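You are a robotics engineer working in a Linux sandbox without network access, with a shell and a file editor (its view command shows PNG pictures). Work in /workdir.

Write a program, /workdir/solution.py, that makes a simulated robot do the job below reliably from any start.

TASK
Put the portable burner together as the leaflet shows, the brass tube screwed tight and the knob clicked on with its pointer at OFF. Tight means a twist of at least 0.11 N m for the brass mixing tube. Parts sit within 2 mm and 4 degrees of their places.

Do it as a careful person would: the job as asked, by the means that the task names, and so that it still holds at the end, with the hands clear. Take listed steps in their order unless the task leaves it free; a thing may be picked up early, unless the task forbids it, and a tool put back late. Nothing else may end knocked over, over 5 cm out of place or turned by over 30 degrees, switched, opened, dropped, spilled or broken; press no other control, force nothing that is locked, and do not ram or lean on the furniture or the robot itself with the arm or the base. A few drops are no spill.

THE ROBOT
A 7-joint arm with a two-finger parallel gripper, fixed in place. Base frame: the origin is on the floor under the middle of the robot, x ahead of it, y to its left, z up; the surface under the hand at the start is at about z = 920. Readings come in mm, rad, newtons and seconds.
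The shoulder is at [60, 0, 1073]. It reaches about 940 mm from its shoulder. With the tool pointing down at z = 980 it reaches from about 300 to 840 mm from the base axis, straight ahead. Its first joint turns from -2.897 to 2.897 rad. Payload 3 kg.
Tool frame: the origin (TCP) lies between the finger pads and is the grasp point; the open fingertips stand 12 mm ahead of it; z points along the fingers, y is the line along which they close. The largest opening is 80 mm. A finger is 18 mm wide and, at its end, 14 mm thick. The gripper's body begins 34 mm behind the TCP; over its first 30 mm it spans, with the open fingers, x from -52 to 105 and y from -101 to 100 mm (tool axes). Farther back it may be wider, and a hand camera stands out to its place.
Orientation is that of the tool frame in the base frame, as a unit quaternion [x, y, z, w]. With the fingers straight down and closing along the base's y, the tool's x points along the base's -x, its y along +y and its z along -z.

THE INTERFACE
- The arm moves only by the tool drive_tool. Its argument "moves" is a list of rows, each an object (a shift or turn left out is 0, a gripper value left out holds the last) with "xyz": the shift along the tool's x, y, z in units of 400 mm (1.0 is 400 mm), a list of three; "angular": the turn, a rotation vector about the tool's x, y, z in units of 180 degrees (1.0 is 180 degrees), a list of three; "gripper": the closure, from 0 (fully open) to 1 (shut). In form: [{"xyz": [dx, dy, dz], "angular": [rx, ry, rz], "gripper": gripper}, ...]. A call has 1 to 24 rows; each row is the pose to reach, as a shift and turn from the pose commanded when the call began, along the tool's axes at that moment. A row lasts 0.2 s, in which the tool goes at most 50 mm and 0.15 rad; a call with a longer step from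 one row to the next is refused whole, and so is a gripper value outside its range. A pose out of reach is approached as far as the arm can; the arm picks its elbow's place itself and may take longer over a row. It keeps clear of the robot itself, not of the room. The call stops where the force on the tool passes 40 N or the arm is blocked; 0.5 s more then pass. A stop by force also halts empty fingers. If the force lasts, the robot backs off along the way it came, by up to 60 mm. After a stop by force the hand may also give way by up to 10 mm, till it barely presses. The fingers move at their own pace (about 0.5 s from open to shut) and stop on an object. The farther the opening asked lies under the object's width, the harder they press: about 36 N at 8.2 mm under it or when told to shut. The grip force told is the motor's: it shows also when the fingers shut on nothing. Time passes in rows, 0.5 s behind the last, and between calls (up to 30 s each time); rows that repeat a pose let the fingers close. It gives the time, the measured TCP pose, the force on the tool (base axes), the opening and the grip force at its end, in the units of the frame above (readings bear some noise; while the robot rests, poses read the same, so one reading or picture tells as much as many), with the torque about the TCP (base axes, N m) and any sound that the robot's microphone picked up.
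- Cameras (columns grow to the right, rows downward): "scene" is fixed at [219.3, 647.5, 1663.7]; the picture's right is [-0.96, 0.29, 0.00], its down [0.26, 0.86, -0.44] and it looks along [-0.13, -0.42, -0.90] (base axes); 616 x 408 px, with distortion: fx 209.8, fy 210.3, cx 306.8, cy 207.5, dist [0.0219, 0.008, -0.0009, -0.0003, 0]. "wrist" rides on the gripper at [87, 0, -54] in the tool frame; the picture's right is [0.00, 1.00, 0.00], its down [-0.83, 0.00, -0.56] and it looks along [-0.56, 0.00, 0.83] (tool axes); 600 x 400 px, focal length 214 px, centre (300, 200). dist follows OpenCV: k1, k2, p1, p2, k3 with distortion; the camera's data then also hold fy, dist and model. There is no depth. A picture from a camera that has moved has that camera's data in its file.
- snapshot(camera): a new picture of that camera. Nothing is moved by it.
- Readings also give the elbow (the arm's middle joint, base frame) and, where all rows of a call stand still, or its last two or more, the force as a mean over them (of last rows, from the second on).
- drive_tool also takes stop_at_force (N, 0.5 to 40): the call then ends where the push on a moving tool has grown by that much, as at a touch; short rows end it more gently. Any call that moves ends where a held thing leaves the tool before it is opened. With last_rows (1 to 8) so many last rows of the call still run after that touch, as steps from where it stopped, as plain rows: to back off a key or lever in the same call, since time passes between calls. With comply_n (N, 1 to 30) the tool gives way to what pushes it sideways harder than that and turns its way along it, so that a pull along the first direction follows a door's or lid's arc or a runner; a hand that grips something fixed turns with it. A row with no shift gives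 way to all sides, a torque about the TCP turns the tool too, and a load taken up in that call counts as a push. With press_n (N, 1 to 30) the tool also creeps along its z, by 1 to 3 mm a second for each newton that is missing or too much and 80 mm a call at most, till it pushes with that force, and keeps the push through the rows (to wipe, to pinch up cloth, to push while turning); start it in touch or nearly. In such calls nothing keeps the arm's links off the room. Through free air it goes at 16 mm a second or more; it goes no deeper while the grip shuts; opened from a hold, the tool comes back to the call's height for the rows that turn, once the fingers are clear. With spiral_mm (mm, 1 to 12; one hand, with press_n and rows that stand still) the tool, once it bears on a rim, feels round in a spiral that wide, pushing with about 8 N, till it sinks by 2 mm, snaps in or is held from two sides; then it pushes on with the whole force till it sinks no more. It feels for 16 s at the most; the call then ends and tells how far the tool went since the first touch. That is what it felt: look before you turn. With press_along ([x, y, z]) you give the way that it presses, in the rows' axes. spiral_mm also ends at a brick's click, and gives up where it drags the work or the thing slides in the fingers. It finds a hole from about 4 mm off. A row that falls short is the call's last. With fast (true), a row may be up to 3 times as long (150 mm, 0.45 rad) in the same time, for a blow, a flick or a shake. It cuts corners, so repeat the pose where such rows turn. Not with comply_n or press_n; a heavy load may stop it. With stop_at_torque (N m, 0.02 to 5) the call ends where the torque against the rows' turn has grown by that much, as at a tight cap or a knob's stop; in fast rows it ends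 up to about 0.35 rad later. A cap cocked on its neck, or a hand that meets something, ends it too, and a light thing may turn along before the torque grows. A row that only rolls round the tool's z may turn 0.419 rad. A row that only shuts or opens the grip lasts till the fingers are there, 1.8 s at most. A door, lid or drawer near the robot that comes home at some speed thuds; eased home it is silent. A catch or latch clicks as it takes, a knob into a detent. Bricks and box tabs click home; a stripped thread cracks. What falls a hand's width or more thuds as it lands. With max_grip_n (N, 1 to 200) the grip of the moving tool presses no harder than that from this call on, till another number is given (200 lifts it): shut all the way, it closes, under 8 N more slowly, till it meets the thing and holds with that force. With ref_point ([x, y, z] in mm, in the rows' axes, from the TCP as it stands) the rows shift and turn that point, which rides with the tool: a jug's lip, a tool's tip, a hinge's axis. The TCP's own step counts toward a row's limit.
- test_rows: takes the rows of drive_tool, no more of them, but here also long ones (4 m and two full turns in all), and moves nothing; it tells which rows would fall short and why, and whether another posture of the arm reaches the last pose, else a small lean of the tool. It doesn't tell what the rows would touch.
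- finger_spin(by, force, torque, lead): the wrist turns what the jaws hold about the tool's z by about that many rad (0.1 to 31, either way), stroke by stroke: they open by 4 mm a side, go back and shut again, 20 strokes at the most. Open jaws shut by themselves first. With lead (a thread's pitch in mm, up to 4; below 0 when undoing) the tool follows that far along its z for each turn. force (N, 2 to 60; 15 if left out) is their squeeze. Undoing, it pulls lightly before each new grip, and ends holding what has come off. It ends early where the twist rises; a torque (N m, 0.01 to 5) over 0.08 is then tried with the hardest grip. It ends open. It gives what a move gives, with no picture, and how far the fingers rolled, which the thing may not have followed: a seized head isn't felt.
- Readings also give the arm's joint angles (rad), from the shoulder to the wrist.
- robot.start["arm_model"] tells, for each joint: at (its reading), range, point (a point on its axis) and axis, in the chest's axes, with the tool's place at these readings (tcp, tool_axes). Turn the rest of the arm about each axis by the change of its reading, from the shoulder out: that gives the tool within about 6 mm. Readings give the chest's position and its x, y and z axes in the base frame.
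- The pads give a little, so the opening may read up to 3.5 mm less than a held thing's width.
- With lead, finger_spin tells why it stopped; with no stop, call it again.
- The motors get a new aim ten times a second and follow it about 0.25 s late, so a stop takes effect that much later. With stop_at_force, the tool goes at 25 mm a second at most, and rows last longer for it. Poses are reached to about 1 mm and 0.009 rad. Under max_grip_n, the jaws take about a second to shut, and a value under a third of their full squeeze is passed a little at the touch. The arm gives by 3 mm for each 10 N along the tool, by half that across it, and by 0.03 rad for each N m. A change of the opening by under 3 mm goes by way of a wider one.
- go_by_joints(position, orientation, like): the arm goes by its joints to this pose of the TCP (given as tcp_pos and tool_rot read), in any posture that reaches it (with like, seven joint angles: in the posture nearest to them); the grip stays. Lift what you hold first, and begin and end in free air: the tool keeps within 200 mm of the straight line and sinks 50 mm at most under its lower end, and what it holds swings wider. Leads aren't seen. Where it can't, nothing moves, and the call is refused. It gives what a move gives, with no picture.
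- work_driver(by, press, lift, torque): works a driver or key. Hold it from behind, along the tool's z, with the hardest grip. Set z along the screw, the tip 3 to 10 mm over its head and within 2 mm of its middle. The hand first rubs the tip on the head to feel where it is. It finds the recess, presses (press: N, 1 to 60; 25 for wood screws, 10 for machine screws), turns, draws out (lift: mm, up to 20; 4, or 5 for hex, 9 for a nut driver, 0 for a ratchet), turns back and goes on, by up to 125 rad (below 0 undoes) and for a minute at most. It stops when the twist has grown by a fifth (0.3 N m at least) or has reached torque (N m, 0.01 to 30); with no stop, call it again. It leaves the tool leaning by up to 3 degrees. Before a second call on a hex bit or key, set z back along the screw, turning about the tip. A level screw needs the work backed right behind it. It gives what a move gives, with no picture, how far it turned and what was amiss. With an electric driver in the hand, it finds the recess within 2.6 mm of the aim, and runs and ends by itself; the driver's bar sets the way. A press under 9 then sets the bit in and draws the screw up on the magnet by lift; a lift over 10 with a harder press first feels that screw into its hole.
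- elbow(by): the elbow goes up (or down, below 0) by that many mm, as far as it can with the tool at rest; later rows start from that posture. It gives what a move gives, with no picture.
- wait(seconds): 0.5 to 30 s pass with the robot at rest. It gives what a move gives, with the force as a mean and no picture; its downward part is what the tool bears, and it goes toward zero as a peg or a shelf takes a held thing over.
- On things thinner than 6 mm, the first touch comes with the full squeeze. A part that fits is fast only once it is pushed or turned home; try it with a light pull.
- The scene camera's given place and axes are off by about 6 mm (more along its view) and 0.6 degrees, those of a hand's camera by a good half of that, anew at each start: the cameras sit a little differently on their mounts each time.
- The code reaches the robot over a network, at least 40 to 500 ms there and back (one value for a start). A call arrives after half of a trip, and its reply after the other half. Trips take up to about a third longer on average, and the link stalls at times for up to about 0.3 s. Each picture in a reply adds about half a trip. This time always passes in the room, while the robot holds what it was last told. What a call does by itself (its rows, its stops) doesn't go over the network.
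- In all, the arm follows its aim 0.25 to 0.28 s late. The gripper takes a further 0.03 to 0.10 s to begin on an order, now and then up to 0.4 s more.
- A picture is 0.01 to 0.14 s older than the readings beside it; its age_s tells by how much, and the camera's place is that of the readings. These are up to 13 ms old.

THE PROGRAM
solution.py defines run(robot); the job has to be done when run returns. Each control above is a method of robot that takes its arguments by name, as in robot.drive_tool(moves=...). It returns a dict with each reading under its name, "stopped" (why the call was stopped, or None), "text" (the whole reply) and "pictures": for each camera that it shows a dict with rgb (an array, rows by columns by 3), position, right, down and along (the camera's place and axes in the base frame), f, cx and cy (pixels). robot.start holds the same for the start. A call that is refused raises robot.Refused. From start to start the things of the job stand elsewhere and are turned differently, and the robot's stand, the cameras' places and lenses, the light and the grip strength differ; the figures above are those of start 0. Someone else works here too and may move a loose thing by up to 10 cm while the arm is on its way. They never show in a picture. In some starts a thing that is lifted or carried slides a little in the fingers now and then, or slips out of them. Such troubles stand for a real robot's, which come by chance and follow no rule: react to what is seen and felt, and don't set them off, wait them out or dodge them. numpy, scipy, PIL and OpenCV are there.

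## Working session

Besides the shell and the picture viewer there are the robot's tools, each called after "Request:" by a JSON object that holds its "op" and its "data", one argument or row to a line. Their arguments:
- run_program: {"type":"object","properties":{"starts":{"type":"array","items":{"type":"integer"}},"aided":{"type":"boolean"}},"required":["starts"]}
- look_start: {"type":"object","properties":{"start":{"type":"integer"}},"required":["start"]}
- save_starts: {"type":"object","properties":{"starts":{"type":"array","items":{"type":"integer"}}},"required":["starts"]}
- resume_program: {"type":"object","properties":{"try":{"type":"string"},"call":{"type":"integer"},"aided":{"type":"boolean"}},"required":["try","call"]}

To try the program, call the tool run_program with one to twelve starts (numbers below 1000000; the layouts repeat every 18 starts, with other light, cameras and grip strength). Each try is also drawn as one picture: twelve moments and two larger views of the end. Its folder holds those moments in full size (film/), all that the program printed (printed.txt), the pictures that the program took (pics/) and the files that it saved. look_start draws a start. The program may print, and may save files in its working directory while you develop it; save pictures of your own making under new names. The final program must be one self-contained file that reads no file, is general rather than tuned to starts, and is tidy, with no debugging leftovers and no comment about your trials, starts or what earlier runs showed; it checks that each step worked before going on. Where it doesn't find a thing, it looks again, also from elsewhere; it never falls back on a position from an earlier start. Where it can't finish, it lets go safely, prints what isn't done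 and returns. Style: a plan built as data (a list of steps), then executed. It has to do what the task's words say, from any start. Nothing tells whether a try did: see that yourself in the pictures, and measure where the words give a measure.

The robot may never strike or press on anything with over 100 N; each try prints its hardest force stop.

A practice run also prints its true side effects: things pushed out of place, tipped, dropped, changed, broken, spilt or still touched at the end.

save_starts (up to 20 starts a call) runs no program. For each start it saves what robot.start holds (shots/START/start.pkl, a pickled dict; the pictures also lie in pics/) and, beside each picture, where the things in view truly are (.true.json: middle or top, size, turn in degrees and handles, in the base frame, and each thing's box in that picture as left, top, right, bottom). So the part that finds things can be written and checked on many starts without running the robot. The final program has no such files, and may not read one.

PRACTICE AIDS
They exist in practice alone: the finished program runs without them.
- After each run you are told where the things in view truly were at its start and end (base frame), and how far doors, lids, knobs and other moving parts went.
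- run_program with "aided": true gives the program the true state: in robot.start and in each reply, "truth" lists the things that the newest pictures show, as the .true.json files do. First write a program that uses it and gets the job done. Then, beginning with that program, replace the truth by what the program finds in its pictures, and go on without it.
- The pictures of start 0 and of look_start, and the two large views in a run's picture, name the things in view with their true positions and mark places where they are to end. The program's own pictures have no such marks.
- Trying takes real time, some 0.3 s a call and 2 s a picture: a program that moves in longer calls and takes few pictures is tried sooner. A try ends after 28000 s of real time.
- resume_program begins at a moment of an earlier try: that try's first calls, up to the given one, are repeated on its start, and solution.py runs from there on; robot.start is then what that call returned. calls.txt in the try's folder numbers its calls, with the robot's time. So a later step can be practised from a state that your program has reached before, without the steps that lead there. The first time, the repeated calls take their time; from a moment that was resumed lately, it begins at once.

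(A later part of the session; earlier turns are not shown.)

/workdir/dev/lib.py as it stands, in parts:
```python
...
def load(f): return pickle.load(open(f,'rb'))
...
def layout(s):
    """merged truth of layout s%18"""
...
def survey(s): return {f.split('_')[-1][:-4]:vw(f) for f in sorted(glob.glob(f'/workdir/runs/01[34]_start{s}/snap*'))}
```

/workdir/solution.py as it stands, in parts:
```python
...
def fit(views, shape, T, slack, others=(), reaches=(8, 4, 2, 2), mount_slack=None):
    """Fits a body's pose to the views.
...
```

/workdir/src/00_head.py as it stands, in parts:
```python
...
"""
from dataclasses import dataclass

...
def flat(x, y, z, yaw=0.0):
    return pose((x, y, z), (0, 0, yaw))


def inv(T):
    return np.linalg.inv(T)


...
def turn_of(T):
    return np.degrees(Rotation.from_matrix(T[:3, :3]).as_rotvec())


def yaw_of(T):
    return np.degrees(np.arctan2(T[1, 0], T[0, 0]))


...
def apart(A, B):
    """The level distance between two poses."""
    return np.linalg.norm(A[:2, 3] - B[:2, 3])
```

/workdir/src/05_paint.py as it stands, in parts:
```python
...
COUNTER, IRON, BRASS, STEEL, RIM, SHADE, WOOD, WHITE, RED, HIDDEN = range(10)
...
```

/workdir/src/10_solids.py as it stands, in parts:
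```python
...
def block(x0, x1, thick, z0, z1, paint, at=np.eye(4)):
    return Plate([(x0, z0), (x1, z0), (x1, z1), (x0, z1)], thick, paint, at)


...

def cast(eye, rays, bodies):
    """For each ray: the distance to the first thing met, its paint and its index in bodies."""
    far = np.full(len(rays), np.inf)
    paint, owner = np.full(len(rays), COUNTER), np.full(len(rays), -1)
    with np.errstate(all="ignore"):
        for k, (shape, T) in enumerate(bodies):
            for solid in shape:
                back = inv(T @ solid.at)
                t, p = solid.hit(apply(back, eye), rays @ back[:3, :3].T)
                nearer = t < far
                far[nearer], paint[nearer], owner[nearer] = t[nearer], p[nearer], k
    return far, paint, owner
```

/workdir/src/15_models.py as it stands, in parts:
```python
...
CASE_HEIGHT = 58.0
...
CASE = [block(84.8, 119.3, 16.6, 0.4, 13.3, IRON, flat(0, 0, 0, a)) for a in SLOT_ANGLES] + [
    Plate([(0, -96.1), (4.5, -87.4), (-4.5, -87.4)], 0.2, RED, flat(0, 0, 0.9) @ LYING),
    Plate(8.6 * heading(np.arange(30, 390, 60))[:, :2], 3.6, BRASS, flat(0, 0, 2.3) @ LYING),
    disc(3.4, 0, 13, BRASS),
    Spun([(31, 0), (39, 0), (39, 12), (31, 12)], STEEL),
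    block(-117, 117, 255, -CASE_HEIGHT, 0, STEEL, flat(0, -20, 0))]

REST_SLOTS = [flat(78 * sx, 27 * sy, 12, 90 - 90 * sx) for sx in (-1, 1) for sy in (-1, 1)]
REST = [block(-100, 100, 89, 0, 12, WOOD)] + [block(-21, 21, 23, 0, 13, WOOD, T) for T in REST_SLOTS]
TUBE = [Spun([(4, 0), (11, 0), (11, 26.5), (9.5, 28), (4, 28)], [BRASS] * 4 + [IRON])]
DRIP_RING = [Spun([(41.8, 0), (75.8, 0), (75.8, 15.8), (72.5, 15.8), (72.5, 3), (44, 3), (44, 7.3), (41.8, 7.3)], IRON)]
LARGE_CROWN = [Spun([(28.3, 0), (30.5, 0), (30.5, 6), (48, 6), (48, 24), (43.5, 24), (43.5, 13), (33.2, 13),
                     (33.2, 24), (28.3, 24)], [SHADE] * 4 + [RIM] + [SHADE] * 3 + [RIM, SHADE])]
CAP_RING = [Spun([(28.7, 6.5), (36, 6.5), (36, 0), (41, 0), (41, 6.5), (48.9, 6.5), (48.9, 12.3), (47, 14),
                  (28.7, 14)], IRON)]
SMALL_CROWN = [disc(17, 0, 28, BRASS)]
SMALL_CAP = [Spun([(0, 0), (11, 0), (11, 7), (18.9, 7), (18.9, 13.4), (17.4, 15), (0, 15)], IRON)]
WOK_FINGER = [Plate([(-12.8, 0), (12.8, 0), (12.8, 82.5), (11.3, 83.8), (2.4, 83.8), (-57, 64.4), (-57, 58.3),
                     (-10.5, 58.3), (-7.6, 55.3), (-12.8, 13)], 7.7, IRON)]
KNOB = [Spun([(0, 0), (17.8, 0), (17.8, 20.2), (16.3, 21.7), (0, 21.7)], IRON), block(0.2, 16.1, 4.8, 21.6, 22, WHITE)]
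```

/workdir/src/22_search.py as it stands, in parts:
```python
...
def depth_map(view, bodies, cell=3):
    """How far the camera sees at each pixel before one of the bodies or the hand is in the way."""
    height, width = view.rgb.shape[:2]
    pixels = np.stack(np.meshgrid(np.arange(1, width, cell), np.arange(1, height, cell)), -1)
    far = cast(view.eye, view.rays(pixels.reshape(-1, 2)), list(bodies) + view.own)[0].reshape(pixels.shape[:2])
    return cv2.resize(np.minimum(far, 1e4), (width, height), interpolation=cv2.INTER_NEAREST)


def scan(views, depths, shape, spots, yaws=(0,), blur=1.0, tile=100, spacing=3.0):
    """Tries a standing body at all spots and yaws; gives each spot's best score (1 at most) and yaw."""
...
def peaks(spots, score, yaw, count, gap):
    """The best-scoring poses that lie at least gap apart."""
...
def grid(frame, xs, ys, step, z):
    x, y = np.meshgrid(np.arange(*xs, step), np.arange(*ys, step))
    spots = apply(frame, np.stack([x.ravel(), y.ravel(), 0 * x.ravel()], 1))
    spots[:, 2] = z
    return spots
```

```bash
cd /workdir && cat > /tmp/o.py <<'EOF'
exec(open('/workdir/dev/lib.py').read())
out={}
for s in range(18,36):
    L=layout(s); V=survey(s); C0=L['portable burner case']; t=time.time()
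    res=[]
    for names in (['mid','right','side','c0','c1','c2'],['mid','c0','c1','c2'],['left','right','side','c0','c2']):
        vs=[V[k] for k in names]
        f=fit(vs,CASE,C0@flat(2,-2,0,1),[6,6,0,0,0,3],mount_slack=[3,3,4,.5,.5,.5],reaches=(10,6,4,3,2,2))
        res.append(f)
    f=res[0]; out[s]=(f.pose,f.mount)
    print(s,'%.1fs'%(time.time()-t),(inv(C0)@f.pose)[:2,3],'%.2f'%f.share,f.mount[:3,3],turn_of(f.mount),'| d',[(np.r_[(inv(f.pose)@g.pose)[:2,3],(inv(f.mount)@g.mount)[:3,3]]) for g in res[1:2]])
    r=[]
    for k,v in V.items():
        v.camera=v.given@f.mount; g=fit([v],CASE,f.pose,[3,3,0,0,0,2],reaches=(3,2)); r.append('%s %.1f/%.2f'%(k,apart(g.pose,f.pose),g.share))
    print('     ',' '.join(r))
pickle.dump(out,open('/workdir/dev/cal.pkl','wb'))
EOF
python3 /tmp/o.py | sed 's/np.float64//g'
```

```text
18 2.2s [-0.04 -1.03] 0.96 [-1.56  0.29 -3.37] [-0.04 -0.48  0.08] | d [array([ 0.02, -0.  ,  0.24, -0.  ,  0.05])]
      start 0.5/0.99 left 0.4/0.96 mid 0.2/0.96 right 0.5/0.99 side 0.0/0.88 c0 0.1/0.98 c1 0.2/0.99 c2 0.2/0.95
19 2.4s [-0.07 -0.87] 0.95 [3.07 1.06 7.31] [ 0.02  0.1  -0.12] | d [array([-0.  , -0.  , -0.09,  0.02, -0.02])]
      start 0.3/0.89 left 0.8/0.95 mid 0.1/0.97 right 0.2/0.97 side 0.1/0.87 c0 0.1/1.00 c1 0.0/0.99 c2 0.1/0.93
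20 2.4s [ 1.03 -0.35] 0.97 [-2.78 -1.52  1.79] [ 0.13 -0.06 -0.14] | d [array([-0.02,  0.  ,  0.08, -0.16,  0.08])]
      start 0.7/0.93 left 0.6/0.97 mid 0.4/1.00 right 0.3/0.99 side 0.1/0.88 c0 0.1/0.97 c1 0.1/1.00 c2 0.1/0.96
21 2.4s [ 0.02 -1.58] 0.92 [-1.06 -0.81  2.97] [-0.12  0.08 -0.12] | d [array([ 0.  , -0.  ,  0.09, -0.06,  0.01])]
      start 0.4/0.91 left 0.9/0.94 mid 0.2/0.95 right 0.9/0.78 side 0.0/0.77 c0 0.1/0.97 c1 0.1/0.95 c2 0.1/0.92
22 2.4s [ 0.56 -1.25] 0.97 [-5.83  0.31 -1.34] [-0.11  0.09 -0.12] | d [array([-0.02, -0.  , -0.01, -0.18,  0.03])]
      start 0.3/0.96 left 0.7/0.92 mid 0.1/1.00 right 0.4/0.97 side 0.3/0.89 c0 0.0/1.00 c1 0.1/0.97 c2 0.0/0.94
23 2.2s [-0.23 -1.09] 0.95 [ 6.62  1.32 -2.85] [-0.42 -0.26  0.16] | d [array([ 0.01, -0.02,  0.  ,  0.22, -0.07])]
      start 0.6/0.98 left 0.5/0.95 mid 0.3/0.97 right 0.2/0.98 side 0.3/0.83 c0 0.1/0.98 c1 0.1/0.99 c2 0.1/0.94
24 2.2s [ 0.43 -0.47] 0.92 [ 3.38 -0.89  3.12] [ 0.41 -0.14 -0.22] | d [array([-0.  , -0.01,  0.23, -0.1 ,  0.04])]
      start 0.7/0.95 left 0.4/0.93 mid 0.2/0.95 right 0.3/0.89 side 0.1/0.77 c0 0.1/0.98 c1 0.0/0.94 c2 0.0/0.91
25 2.3s [ 0.47 -0.33] 0.94 [ 0.3   1.54 -4.95] [-0.22 -0.22  0.22] | d [array([-0.  , -0.01,  0.02, -0.03,  0.02])]
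      start 0.3/0.94 left 0.6/0.93 mid 0.1/0.99 right 0.6/0.95 side 0.1/0.80 c0 0.1/0.92 c1 0.2/0.99 c2 0.1/0.94
26 2.0s [-0.74 -0.26] 0.98 [ 1.04 -2.1  -2.67] [-0.22 -0.04 -0.09] | d [array([-0.  ,  0.  , -0.05, -0.09,  0.01])]
      start 0.1/0.90 left 0.3/0.96 mid 0.1/1.00 right 0.2/0.98 side 0.1/0.89 c0 0.1/0.98 c1 0.1/0.99 c2 0.1/0.96
27 1.5s [-0.37 -1.75] 0.98 [-1.68  0.37 -6.2 ] [-0.04  0.02  0.03] | d [array([ 0.01,  0.01,  0.06,  0.01, -0.02])]
      start 0.5/0.98 left 0.8/0.97 mid 0.1/0.99 right 0.1/0.98 side 0.2/0.90 c0 0.1/0.99 c1 0.0/1.00 c2 0.0/0.97
28 1.4s [-0.74 -1.34] 0.95 [1.22 2.59 5.27] [-0.1  -0.13 -0.11] | d [array([-0.  ,  0.  ,  0.01, -0.06,  0.02])]
      start 0.1/0.92 left 0.8/0.98 mid 0.1/0.98 right 0.1/0.97 side 0.1/0.86 c0 0.1/0.98 c1 0.2/0.98 c2 0.1/0.94
29 1.6s [ 0.04 -0.95] 0.97 [ 0.85 -1.26 -4.09] [ 0.23 -0.18  0.01] | d [array([-0.01, -0.01, -0.12, -0.05,  0.  ])]
      start 0.3/0.93 left 1.1/0.95 mid 0.0/0.98 right 0.1/0.96 side 0.1/0.88 c0 0.1/0.98 c1 0.1/1.00 c2 0.2/0.94
30 1.4s [ 0.6  -0.86] 0.97 [ 0.74 -1.21  0.58] [ 0.31 -0.14 -0.09] | d [array([ 0.02, -0.01,  0.16,  0.05,  0.02])]
      start 0.3/0.96 left 0.4/0.95 mid 0.1/1.00 right 0.1/0.98 side 0.2/0.87 c0 0.1/1.00 c1 0.1/1.00 c2 0.0/0.95
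31 1.7s [-0.43 -0.61] 0.97 [-2.3   0.34 -2.79] [-0.47 -0.46 -0.24] | d [array([-0.01, -0.01, -0.22,  0.06, -0.03])]
      start 0.2/0.94 left 0.3/0.98 mid 0.3/0.95 right 0.2/0.98 side 0.4/0.90 c0 0.1/1.00 c1 0.1/0.99 c2 0.1/0.96
32 1.6s [ 0.18 -1.13] 0.95 [2.94 4.78 0.12] [ 0.21  0.03 -0.05] | d [array([ 0.  ,  0.  , -0.06, -0.04, -0.01])]
      start 0.4/0.96 left 0.4/0.98 mid 0.1/0.96 right 0.5/0.98 side 0.3/0.82 c0 0.2/0.97 c1 0.2/1.00 c2 0.1/0.93
33 1.3s [ 0.82 -0.59] 0.95 [ 1.53 -3.24 -2.19] [-0.27  0.08  0.05] | d [array([ 0.01, -0.02, -0.  ,  0.13, -0.  ])]
      start 0.1/0.95 left 0.8/0.92 mid 0.2/0.97 right 0.5/0.97 side 0.1/0.79 c0 0.1/0.97 c1 0.1/0.99 c2 0.1/0.95
34 1.4s [-0.25 -0.8 ] 0.95 [-1.55 -0.12 -5.47] [ 0.1  -0.15 -0.16] | d [array([ 0.  , -0.01, -0.02,  0.07, -0.02])]
      start 0.2/0.82 left 0.7/0.93 mid 0.2/0.95 right 0.3/0.98 side 0.1/0.83 c0 0.1/0.98 c1 0.2/0.99 c2 0.2/0.95
35 1.4s [-0.3  -0.51] 0.96 [ 0.24 -2.34  3.66] [ 0.11  0.13 -0.11] | d [array([ 0.01, -0.01, -0.05,  0.07, -0.05])]
      start 0.2/0.96 left 0.5/0.90 mid 0.1/1.00 right 0.5/0.94 side 0.3/0.83 c0 0.0/0.95 c1 0.1/1.00 c2 0.1/0.95
```

```bash
cd /workdir && python3 - <<'EOF'
s=open('src/15_models.py').read()
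s=s.replace("block(-117, 117, 255, -CASE_HEIGHT, 0, STEEL, flat(0, -20, 0))","block(-118, 118, 258, -CASE_HEIGHT, 0, STEEL, flat(0, -19, 0))")
open('src/15_models.py','w').write(s)
s=open('src/10_solids.py').read()
s=s.replace("def cast(",'''def moved(shape, T):
    solids = [copy(solid) for solid in shape]
    for solid in solids:
        solid.at = T @ solid.at
    return solids


def cast(''')
open('src/10_solids.py','w').write(s)
s=open('src/00_head.py').read()
s=s.replace("from dataclasses","from copy import copy\nfrom dataclasses")
open('src/00_head.py','w').write(s)
EOF
cat >> dev/lib.py <<'EOF'
def csurvey(s):
    V=survey(s); C,M=load('/workdir/dev/cal.pkl')[s]
    for v in V.values(): v.camera=v.given@M
    return V,C
EOF
cat > /tmp/o.py <<'EOF'
exec(open('/workdir/dev/lib.py').read())
FULL=REST[:1]+[x for T in REST_SLOTS for x in moved(WOK_FINGER,T)]
for s in range(18+int(sys.argv[1]),36,2):
    L=layout(s); V,C=csurvey(s); t=time.time()
    vs=[V['right']]; D=[depth_map(v,[(CASE,C)]) for v in vs]
    spots=grid(C,(130,440),(-180,300),8,920)
    sc,yw=scan(vs,D,FULL,spots,np.arange(0,180,7.5),2.0,160,7)
    R=L['finger rest']
    print(s,'rest %.1fs'%(time.time()-t),[(round(a,2),int(apart(T,R)),int((yaw_of(T)-yaw_of(R)+90)%180-90)) for a,T in peaks(spots,sc,yw,3,30)])
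    T=peaks(spots,sc,yw,3,30)[0][1]
    vs=[V['right'],V['side']]
    f=fit(vs,REST+FULL[1:],T,[8,8,0,0,0,5],[(CASE,C)]); print('     fit',round(apart(f.pose,R),1),round((yaw_of(f.pose)-yaw_of(R)+90)%180-90,1),round(f.share,2))
    B=[(CASE,C),(REST[:1]+FULL[1:],f.pose)]
    for keys,xs,parts in ((('right','side'),(-60,470),(('brass mixing tube',TUBE),('small burner crown',SMALL_CROWN),('small burner cap',SMALL_CAP),('gas knob',KNOB[:1]))),(('left','mid'),(-760,-120),(('drip ring',DRIP_RING),('large burner crown',LARGE_CROWN),('cap ring',CAP_RING)))):
        vs=[V[k] for k in keys]; D=[depth_map(v,B) for v in vs]
        spots=grid(C,xs,(-240,320),3,920)
        for n,sh in parts:
            t=time.time(); sc,yw=scan(vs,D,sh,spots,spacing=3 if xs[0]>-100 else 8)
            def who(T):
                c=[(apart(T,U),k) for k,U in L.items() if k!='wok']; d,k=min(c); return ('*' if k==n else k.split()[-1])+'%d'%d if d<12 else '-'
            print('    ',n[-10:],'%.1fs'%(time.time()-t),' '.join('%.2f%s'%(a,who(T)) for a,T in peaks(spots,sc,yw,4,20)))
EOF
export OMP_NUM_THREADS=1; (python3 /tmp/o.py 0 > /tmp/a0.txt & python3 /tmp/o.py 1 > /tmp/a1.txt; wait); cat /tmp/a0.txt /tmp/a1.txt | sed 's/np.float64//g'
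```

```text
18 rest 12.4s [((0.65), 2, -1), ((0.27), 50, -1), ((0.26), 135, 81)]
     fit 0.5 -0.2 0.97
     ixing tube 2.3s 0.60*1 0.45crown5 0.42- 0.42-
     rner crown 2.0s 0.75*0 0.44- 0.44knob2 0.42-
     burner cap 2.5s 0.65*2 0.61knob1 0.50tube5 0.50-
     gas knob 2.3s 0.65*1 0.61cap2 0.59crown2 0.46tube6
     drip ring 5.0s 0.77*1 0.32- 0.32- 0.28-
     rner crown 2.1s 0.67*2 0.66- 0.65- 0.65-
     cap ring 3.8s 0.62*1 0.47- 0.39- 0.33-
20 rest 10.4s [((0.6), 4, 0), ((0.26), 51, 0), ((0.25), 201, -15)]
     fit 0.9 0.1 0.97
     ixing tube 2.3s 0.65*2 0.52crown6 0.43- 0.38-
     rner crown 1.5s 0.74*0 0.47knob2 0.42- 0.40-
     burner cap 2.1s 0.73*2 0.64knob2 0.47crown4 0.47-
     gas knob 1.9s 0.70*2 0.67cap2 0.66crown0 0.45-
     drip ring 4.2s 0.77*0 0.34- 0.31- 0.31-
     rner crown 2.0s 0.67*1 0.61- 0.61- 0.59-
     cap ring 3.7s 0.56*1 0.42- 0.37- 0.35-
22 rest 12.8s [((0.53), 5, 4), ((0.28), 54, -3), ((0.24), 80, -56)]
     fit 0.9 0.6 0.97
     ixing tube 2.2s 0.65*1 0.51crown6 0.38- 0.38-
     rner crown 1.6s 0.72*1 0.51knob2 0.43tube7 0.43-
     burner cap 2.4s 0.76*1 0.61knob2 0.52- 0.50crown1
     gas knob 2.2s 0.73*2 0.67cap4 0.54crown4 0.51-
     drip ring 4.3s 0.78*1 0.35- 0.30- 0.27-
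     rner crown 1.7s 0.69- 0.69*0 0.68- 0.67-
     cap ring 3.2s 0.58*1 0.51- 0.44- 0.41-
24 rest 12.7s [((0.55), 4, 2), ((0.22), 101, -13), ((0.22), 49, 9)]
     fit 0.3 -0.4 0.92
     ixing tube 2.0s 0.65*0 0.47crown11 0.36- 0.36-
     rner crown 2.0s 0.73*1 0.53knob1 0.49cap10 0.41tube6
     burner cap 2.8s 0.76*1 0.69knob1 0.60crown1 0.44-
     gas knob 2.5s 0.75*1 0.69cap5 0.65crown2 0.43-
     drip ring 5.0s 0.75*2 0.36- 0.29- 0.28-
     rner crown 2.2s 0.66- 0.65*2 0.52- 0.52-
     cap ring 4.1s 0.50*1 0.41- 0.34- 0.33-
26 rest 11.6s [((0.58), 4, -2), ((0.26), 56, -2), ((0.24), 202, -2)]
     fit 0.8 0.2 0.95
     ixing tube 2.2s 0.69*0 0.50crown8 0.40- 0.40-
     rner crown 1.7s 0.72*2 0.43- 0.39- 0.39-
     burner cap 2.5s 0.79*1 0.58knob2 0.46- 0.43tube0
     gas knob 2.2s 0.74*2 0.69cap1 0.53crown5 0.47-
     drip ring 4.8s 0.76*2 0.35- 0.28- 0.27-
     rner crown 1.3s 0.64*3 0.60- 0.60- 0.58-
     cap ring 2.6s 0.43- 0.38- 0.34- 0.31-
28 rest 11.2s [((0.62), 6, -1), ((0.25), 56, -1), ((0.25), 81, 89)]
     fit 0.2 0.1 0.93
     ixing tube 2.3s 0.67*1 0.47- 0.40crown1 0.36-
     rner crown 1.8s 0.73*1 0.48knob2 0.45cap8 0.45-
     burner cap 2.1s 0.80*1 0.55knob1 0.51- 0.50crown7
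     gas knob 2.0s 0.71*1 0.70cap4 0.54crown4 0.42tube4
     drip ring 4.8s 0.69*2 0.33- 0.31- 0.29-
     rner crown 1.9s 0.71*1 0.65- 0.64- 0.60-
     cap ring 3.5s 0.48*2 0.38- 0.36- 0.35-
30 rest 10.8s [((0.64), 1, -2), ((0.28), 123, 43), ((0.27), 33, -2)]
     fit 0.2 -0.1 0.99
     ixing tube 1.8s 0.64*1 0.49- 0.48crown7 0.44-
     rner crown 1.5s 0.76*2 0.58knob0 0.51- 0.46cap4
     burner cap 2.1s 0.79*1 0.67knob0 0.48- 0.48-
     gas knob 1.9s 0.81*0 0.70cap2 0.60crown3 0.46-
     drip ring 4.3s 0.75*1 0.36- 0.29- 0.27-
     rner crown 2.0s 0.67*2 0.57- 0.57- 0.55-
     cap ring 4.0s 0.55*2 0.38- 0.35- 0.33-
32 rest 12.4s [((0.61), 1, -3), ((0.31), 159, 19), ((0.28), 30, -18)]
     fit 0.5 0.5 0.92
     ixing tube 2.4s 0.64*2 0.40crown7 0.40- 0.39-
     rner crown 1.8s 0.68*2 0.49knob0 0.45- 0.41tube3
     burner cap 2.4s 0.67knob2 0.42- 0.41- 0.41crown5
     gas knob 2.3s 0.74*2 0.49crown6 0.43- 0.42cap2
     drip ring 5.8s 0.72*3 0.35- 0.34- 0.32-
     rner crown 2.3s 0.74- 0.70- 0.69*0 0.69-
     cap ring 3.3s 0.56*1 0.43- 0.40- 0.34-
34 rest 13.5s [((0.6), 4, -3), ((0.26), 97, 4), ((0.24), 59, 4)]
     fit 0.3 -0.4 0.96
     ixing tube 2.2s 0.57*2 0.45- 0.40crown9 0.40-
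     rner crown 1.7s 0.71*0 0.50knob1 0.49- 0.42tube7
     burner cap 2.5s 0.66knob1 0.57*7 0.46- 0.45-
     gas knob 2.1s 0.67*1 0.57cap3 0.46crown6 0.44tube9
     drip ring 5.0s 0.79*0 0.32- 0.31- 0.30-
     rner crown 2.2s 0.69- 0.69- 0.69- 0.64-
     cap ring 3.6s 0.54*2 0.40- 0.34- 0.32-
19 rest 11.5s [((0.59), 4, 0), ((0.27), 253, 75), ((0.24), 73, 82)]
     fit 0.1 0.2 0.94
     ixing tube 2.1s 0.63*1 0.49crown0 0.38- 0.37-
     rner crown 1.8s 0.64*3 0.47knob2 0.47- 0.43-
     burner cap 1.9s 0.75*1 0.62knob1 0.47- 0.45-
     gas knob 1.7s 0.71*1 0.67cap1 0.50- 0.46-
     drip ring 4.6s 0.77*3 0.34- 0.34- 0.32-
     rner crown 2.2s 0.63*1 0.59- 0.57- 0.54-
     cap ring 4.2s 0.53*1 0.39- 0.36- 0.33-
21 rest 14.6s [((0.62), 2, -3), ((0.28), 49, 4), ((0.25), 39, 4)]
     fit 0.4 0.1 1.0
     ixing tube 2.1s 0.56*0 0.49- 0.47crown7 0.43-
     rner crown 2.0s 0.73*2 0.53- 0.47tube6 0.43knob1
     burner cap 2.0s 0.66crown1 0.55knob1 0.49*4 0.47-
     gas knob 2.2s 0.59crown2 0.59*1 0.47tube3 0.46cap4
     drip ring 4.2s 0.75*1 0.33- 0.33- 0.32-
     rner crown 1.4s 0.70- 0.69- 0.66*1 0.66-
     cap ring 2.9s 0.50- 0.34- 0.33- 0.32-
23 rest 12.8s [((0.64), 3, 0), ((0.28), 32, 22), ((0.24), 45, -53)]
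     fit 0.8 0.4 0.97
     ixing tube 2.3s 0.61*2 0.52- 0.48crown8 0.43-
     rner crown 1.7s 0.73*2 0.55knob3 0.48- 0.48-
     burner cap 2.2s 0.72knob2 0.70*2 0.65crown1 0.44-
     gas knob 1.9s 0.76*2 0.67cap2 0.65crown2 0.53-
     drip ring 5.1s 0.77*1 0.36- 0.32- 0.31-
     rner crown 2.1s 0.69*1 0.56- 0.55- 0.55-
     cap ring 3.5s 0.60*0 0.50- 0.40- 0.33-
25 rest 13.5s [((0.46), 4, 3), ((0.31), 52, 3), ((0.26), 32, -4)]
     fit 0.9 0.4 0.88
     ixing tube 2.2s 0.63*1 0.47crown5 0.42- 0.41-
     rner crown 1.9s 0.56*3 0.50cap11 0.45- 0.45knob2
     burner cap 2.3s 0.78*1 0.61knob1 0.46- 0.44-
     gas knob 2.2s 0.71cap3 0.66*2 0.47- 0.45-
     drip ring 5.3s 0.78*1 0.36- 0.32- 0.30-
     rner crown 2.3s 0.68*1 0.55- 0.53- 0.51-
     cap ring 3.9s 0.48*3 0.39- 0.37- 0.35-
27 rest 12.0s [((0.57), 2, 0), ((0.24), 103, -15), ((0.24), 69, -82)]
     fit 0.7 0.0 0.96
     ixing tube 2.3s 0.65*2 0.48crown9 0.44- 0.42-
     rner crown 2.0s 0.73*1 0.45knob3 0.45- 0.42-
     burner cap 2.4s 0.78*0 0.73knob0 0.44crown1 0.44-
     gas knob 1.7s 0.70*0 0.60cap2 0.54crown4 0.46-
     drip ring 4.3s 0.79*0 0.33- 0.33- 0.31-
     rner crown 1.5s 0.63*1 0.60- 0.57- 0.57-
     cap ring 3.3s 0.46*2 0.40- 0.34- 0.34-
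29 rest 11.4s [((0.6), 5, -4), ((0.28), 52, 3), ((0.26), 53, -4)]
     fit 0.2 -0.0 0.99
     ixing tube 2.2s 0.67*2 0.47crown7 0.41- 0.40-
     rner crown 1.8s 0.75*2 0.48- 0.45- 0.43knob2
     burner cap 2.2s 0.68knob1 0.57crown2 0.44- 0.44-
     gas knob 2.3s 0.71*2 0.61crown3 0.51cap1 0.42-
     drip ring 5.0s 0.77*2 0.34- 0.32- 0.30-
     rner crown 2.0s 0.68*1 0.59- 0.57- 0.56-
     cap ring 3.4s 0.53*2 0.43- 0.34- 0.33-
31 rest 10.9s [((0.52), 4, 3), ((0.27), 30, 3), ((0.26), 111, 3)]
     fit 0.6 0.3 0.91
     ixing tube 2.3s 0.48crown9 0.46*3 0.45- 0.39-
     rner crown 1.7s 0.76*2 0.46knob1 0.44- 0.44-
     burner cap 2.6s 0.79*1 0.71crown0 0.57knob1 0.43-
     gas knob 2.3s 0.69crown2 0.69cap7 0.68*1 0.48-
     drip ring 5.3s 0.72*2 0.35- 0.30- 0.26-
     rner crown 2.0s 0.66*0 0.64- 0.63- 0.62-
     cap ring 3.7s 0.45*3 0.35- 0.33- 0.33-
33 rest 14.1s [((0.63), 6, 0), ((0.33), 56, 0), ((0.3), 27, 22)]
     fit 0.5 0.6 0.94
     ixing tube 2.3s 0.62*1 0.52crown8 0.44- 0.40-
     rner crown 2.0s 0.74*2 0.52knob1 0.44- 0.42tube1
     burner cap 2.8s 0.70knob1 0.60*6 0.52- 0.48crown2
     gas knob 2.0s 0.73*2 0.61crown2 0.59cap0 0.48-
     drip ring 5.0s 0.78*1 0.35- 0.35- 0.33-
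     rner crown 1.9s 0.66*1 0.62- 0.58- 0.57-
     cap ring 3.7s 0.59*2 0.47- 0.35- 0.34-
35 rest 12.8s [((0.6), 3, 2), ((0.28), 49, 2), ((0.25), 55, 2)]
     fit 0.3 0.1 0.94
     ixing tube 2.1s 0.62*2 0.42crown10 0.39- 0.39-
     rner crown 2.0s 0.70*1 0.52knob1 0.48- 0.44-
     burner cap 2.5s 0.78*2 0.54knob3 0.46- 0.44-
     gas knob 2.4s 0.72*1 0.70cap6 0.47crown6 0.42-
     drip ring 4.6s 0.79*0 0.39- 0.36- 0.29-
     rner crown 2.2s 0.66*0 0.59- 0.57- 0.54-
     cap ring 3.9s 0.50*2 0.36- 0.35- 0.35-
```

```bash
cd /workdir && ls -la . src dev && wc -l src/*.py && cat src/00_head.py src/05_paint.py src/10_solids.py
```

```text
.:
total 68
drwxr-xr-x  9 agent agent  4096 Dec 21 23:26 .
drwxr-xr-x 22 root  root   4096 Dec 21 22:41 ..
drwxr-xr-x  2 agent agent  4096 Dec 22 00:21 dev
drwxr-xr-x  2 agent agent  4096 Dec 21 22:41 pics
drwxr-xr-x 31 agent agent  4096 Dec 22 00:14 runs
drwxr-xr-x 20 agent agent  4096 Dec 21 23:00 shots
-rw-r--r--  1 agent agent 25280 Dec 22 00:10 solution.py
drwxr-xr-x  2 agent agent  4096 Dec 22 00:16 src
drwxr-xr-x  3 agent agent  4096 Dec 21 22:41 start0
-rw-r--r--  1 agent agent   597 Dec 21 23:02 tools_view.py
drwxr-xr-x  2 agent agent  4096 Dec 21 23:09 v

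dev:
total 100
drwxr-xr-x 2 agent agent 4096 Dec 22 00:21 .
drwxr-xr-x 9 agent agent 4096 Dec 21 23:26 ..
-rw-r--r-- 1 agent agent 2727 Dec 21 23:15 ba.py
-rw-r--r-- 1 agent agent 2950 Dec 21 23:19 base.py
-rw-r--r-- 1 agent agent 5954 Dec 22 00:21 cal.pkl
-rw-r--r-- 1 agent agent 4121 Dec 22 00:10 dbg.py
-rw-r--r-- 1 agent agent  629 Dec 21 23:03 e1.py
-rw-r--r-- 1 agent agent 2175 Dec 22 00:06 e10.py
-rw-r--r-- 1 agent agent  732 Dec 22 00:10 e11.py
-rw-r--r-- 1 agent agent 1414 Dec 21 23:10 e2.py
-rw-r--r-- 1 agent agent  817 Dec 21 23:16 e3.py
-rw-r--r-- 1 agent agent 1605 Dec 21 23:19 e4.py
-rw-r--r-- 1 agent agent 1557 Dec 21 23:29 e5.py
-rw-r--r-- 1 agent agent  569 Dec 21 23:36 e6.py
-rw-r--r-- 1 agent agent  518 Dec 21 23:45 e7.py
-rw-r--r-- 1 agent agent 2896 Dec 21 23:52 e8.py
-rw-r--r-- 1 agent agent  455 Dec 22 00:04 e9.py
-rw-r--r-- 1 agent agent 4973 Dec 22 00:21 lib.py
-rwxr-xr-x 1 agent agent  409 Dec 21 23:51 m.sh
-rw-r--r-- 1 agent agent 2100 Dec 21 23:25 meas.py
-rw-r--r-- 1 agent agent 1047 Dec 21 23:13 mont.py
-rw-r--r-- 1 agent agent 1066 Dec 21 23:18 ortho.py

src:
total 44
drwxr-xr-x 2 agent agent 4096 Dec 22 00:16 .
drwxr-xr-x 9 agent agent 4096 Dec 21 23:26 ..
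-rw-r--r-- 1 agent agent 1645 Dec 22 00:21 00_head.py
-rw-r--r-- 1 agent agent  914 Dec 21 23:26 05_paint.py
-rw-r--r-- 1 agent agent 5408 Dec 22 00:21 10_solids.py
-rw-r--r-- 1 agent agent 2455 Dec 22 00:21 15_models.py
-rw-r--r-- 1 agent agent 7039 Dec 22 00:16 20_vision.py
-rw-r--r-- 1 agent agent 2693 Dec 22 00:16 22_search.py
-rw-r--r-- 1 agent agent 3273 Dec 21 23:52 30_arm.py
   73 src/00_head.py
   22 src/05_paint.py
  115 src/10_solids.py
   43 src/15_models.py
  143 src/20_vision.py
   51 src/22_search.py
   84 src/30_arm.py
  531 total
"""Puts the portable burner together as its leaflet shows.

Every part is found by fitting its outline to the hand camera's pictures, is
measured again in the fingers, set down by feel and checked in its place.
Lengths are in mm, angles in degrees, poses are 4 x 4 matrices.
"""
from copy import copy
from dataclasses import dataclass

import cv2
import numpy as np
from scipy import ndimage
from scipy.optimize import least_squares
from scipy.spatial.transform import Rotation


# ---------------------------------------------------------------- poses

def pose(xyz=(0, 0, 0), turn=(0, 0, 0)):
    """A shift and a rotation vector in degrees, as a matrix."""
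    T = np.eye(4)
    T[:3, :3] = Rotation.from_rotvec(np.radians(turn)).as_matrix()
    T[:3, 3] = xyz
    return T


def flat(x, y, z, yaw=0.0):
    return pose((x, y, z), (0, 0, yaw))


def inv(T):
    return np.linalg.inv(T)


def apply(T, points):
    return np.asarray(points, float) @ T[:3, :3].T + T[:3, 3]


def turn_of(T):
    return np.degrees(Rotation.from_matrix(T[:3, :3]).as_rotvec())


def yaw_of(T):
    return np.degrees(np.arctan2(T[1, 0], T[0, 0]))


def tilt_of(T):
    return np.degrees(np.arccos(np.clip(T[2, 2], -1, 1)))


def wrap(angle):
    return (angle + 180) % 360 - 180


def unit(v):
    v = np.asarray(v, float)
    return v / np.maximum(np.linalg.norm(v, axis=-1, keepdims=True), 1e-9)


def heading(angle):
    a = np.radians(angle)
    return np.stack([np.cos(a), np.sin(a), 0 * a], -1)


def shifted(T, by):
    return pose(by) @ T


def apart(A, B):
    """The level distance between two poses."""
    return np.linalg.norm(A[:2, 3] - B[:2, 3])


# ---------------------------------------------------------------- paints

COUNTER, IRON, BRASS, STEEL, RIM, SHADE, WOOD, WHITE, RED, HIDDEN = range(10)

GREY, YELLOWNESS, REDNESS = (0.33, 0.34, 0.33), (0.25, 0.15, -1.0), (0.6, -0.6, -0.4)


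def contrast_table():
    """For two paints: the mix of red, green and blue that is higher on the first than on the second."""
    table = np.zeros((HIDDEN + 1, HIDDEN + 1, 3))
    pairs = [(p, IRON, GREY) for p in (COUNTER, STEEL, RIM, WHITE)]
    pairs += [(BRASS, p, YELLOWNESS) for p in (COUNTER, STEEL, RIM, SHADE)]
    pairs += [(BRASS, IRON, (0.8, 0.3, -0.5)), (WOOD, IRON, (0.7, 0.3, 0)), (WOOD, COUNTER, (0.8, 0.2, -1.0)),
              (RIM, SHADE, GREY), (RIM, COUNTER, (-0.3, 0.2, 0.8)), (RED, STEEL, REDNESS)]
    for high, low, mix in pairs:
        table[high, low], table[low, high] = mix, np.negative(mix)
    return table


CONTRAST = contrast_table()


# ---------------------------------------------------------------- shapes

class Spun:
    """A closed (radius, height) outline spun about z; a paint for each of its sides."""

    def __init__(self, outline, paint, at=np.eye(4)):
        self.a = np.array(outline, float)
        self.b = np.roll(self.a, -1, 0)
        self.paints = np.broadcast_to(paint, len(self.a))
        self.at = at

    def hit(self, eye, rays):
        """How far each ray goes till it meets the solid, and the paint there."""
        far = np.full((len(self.a), len(rays)), np.inf)
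        for k, ((r0, z0), (r1, z1)) in enumerate(zip(self.a, self.b)):
            if z0 == z1:
                t = (z0 - eye[2]) / rays[:, 2]
                r = np.linalg.norm(eye[:2] + t[:, None] * rays[:, :2], axis=1)
                far[k] = np.where(((r - r0) * (r - r1) <= 0) & (t > 0), t, np.inf)
            elif r0 or r1:
                slope = (r1 - r0) / (z1 - z0)
                r, dr = r0 + slope * (eye[2] - z0), slope * rays[:, 2]
                a = (rays[:, :2] ** 2).sum(1) - dr ** 2
                b = rays[:, :2] @ eye[:2] - r * dr
                root = np.sqrt(b * b - a * (eye[:2] @ eye[:2] - r * r))
                for t in ((-b - root) / a, (-b + root) / a):
                    z = eye[2] + t * rays[:, 2]
                    far[k] = np.where(((z - z0) * (z - z1) <= 0) & (t > 0) & (t < far[k]), t, far[k])
        return far.min(0), self.paints[far.argmin(0)]

    def edges(self, eye, spacing):
        """Points and directions along its rims and along its sides as the eye sees them."""
        points, along = [], []
        for (r0, z0), (r1, z1) in zip(self.a, self.b):
            if r0 > 0:
                angles = np.linspace(0, 360, int(np.clip(2 * np.pi * r0 / spacing, 16, 120)), endpoint=False)
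                points.append(r0 * heading(angles) + (0, 0, z0))
                along.append(heading(angles + 90))
            if r0 == r1 and 0 < r0 < np.hypot(*eye[:2]) and z1 - z0 > 2:
                heights = np.arange(z0 + 1, z1 - 0.5, spacing)
                for side in (-1, 1):
                    angle = np.arctan2(eye[1], eye[0]) + side * np.arccos(r0 / np.hypot(*eye[:2]))
                    points.append(r0 * heading(np.degrees(angle)) + np.outer(heights, (0, 0, 1)))
                    along.append(np.tile((0.0, 0, 1), (len(heights), 1)))
        return np.concatenate(points), np.concatenate(along)


class Plate:
    """A closed (x, z) outline, drawn out along y to the given thickness."""

    def __init__(self, outline, thick, paint, at=np.eye(4)):
        self.a = np.array(outline, float)
        self.b = np.roll(self.a, -1, 0)
        self.half, self.paint, self.at = thick / 2, paint, at

    def hit(self, eye, rays):
        far = np.full(len(rays), np.inf)
        t_face = (np.copysign(self.half, eye[1]) - eye[1]) / rays[:, 1]
        x, z = eye[0] + t_face * rays[:, 0], eye[2] + t_face * rays[:, 2]
        on_face = np.zeros(len(rays), bool)
        for (x0, z0), (x1, z1) in zip(self.a, self.b):
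            on_face ^= ((z0 > z) != (z1 > z)) & (x < x0 + (z - z0) * (x1 - x0) / (z1 - z0))
            cross = rays[:, 0] * (z1 - z0) - rays[:, 2] * (x1 - x0)
            t = ((x0 - eye[0]) * (z1 - z0) - (z0 - eye[2]) * (x1 - x0)) / cross
            s = ((x0 - eye[0]) * rays[:, 2] - (z0 - eye[2]) * rays[:, 0]) / cross
            met = (s >= 0) & (s <= 1) & (t > 0) & (t < far) & (abs(eye[1] + t * rays[:, 1]) <= self.half)
            far = np.where(met, t, far)
        far = np.where(on_face & (t_face > 0) & (t_face < far), t_face, far)
        return far, np.full(len(rays), self.paint)

    def edges(self, eye, spacing):
        lines = []
        for (x0, z0), (x1, z1) in zip(self.a, self.b):
            h = self.half
            lines += [((x0, y, z0), (x1, y, z1)) for y in (-h, h)] + [((x0, -h, z0), (x0, h, z0))]
        points, along = [np.zeros((0, 3))], [np.zeros((0, 3))]
        for start, end in np.array(lines):
            length = np.linalg.norm(end - start)
            if length > 2.5:
                n = int(np.clip(length / spacing, 1, 30))
                share = 0.5 + (np.arange(n) + 0.5 - n / 2) / n * (length - 2) / length
                points.append(start + np.outer(share, end - start))
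                along.append(np.tile(unit(end - start), (n, 1)))
        return np.concatenate(points), np.concatenate(along)


def block(x0, x1, thick, z0, z1, paint, at=np.eye(4)):
    return Plate([(x0, z0), (x1, z0), (x1, z1), (x0, z1)], thick, paint, at)


def disc(radius, z0, z1, paint, at=np.eye(4)):
    return Spun([(0, z0), (radius, z0), (radius, z1), (0, z1)], paint, at)


def moved(shape, T):
    solids = [copy(solid) for solid in shape]
    for solid in solids:
        solid.at = T @ solid.at
    return solids


def cast(eye, rays, bodies):
    """For each ray: the distance to the first thing met, its paint and its index in bodies."""
    far = np.full(len(rays), np.inf)
    paint, owner = np.full(len(rays), COUNTER), np.full(len(rays), -1)
    with np.errstate(all="ignore"):
        for k, (shape, T) in enumerate(bodies):
            for solid in shape:
                back = inv(T @ solid.at)
                t, p = solid.hit(apply(back, eye), rays @ back[:3, :3].T)
                nearer = t < far
                far[nearer], paint[nearer], owner[nearer] = t[nearer], p[nearer], k
    return far, paint, owner
```

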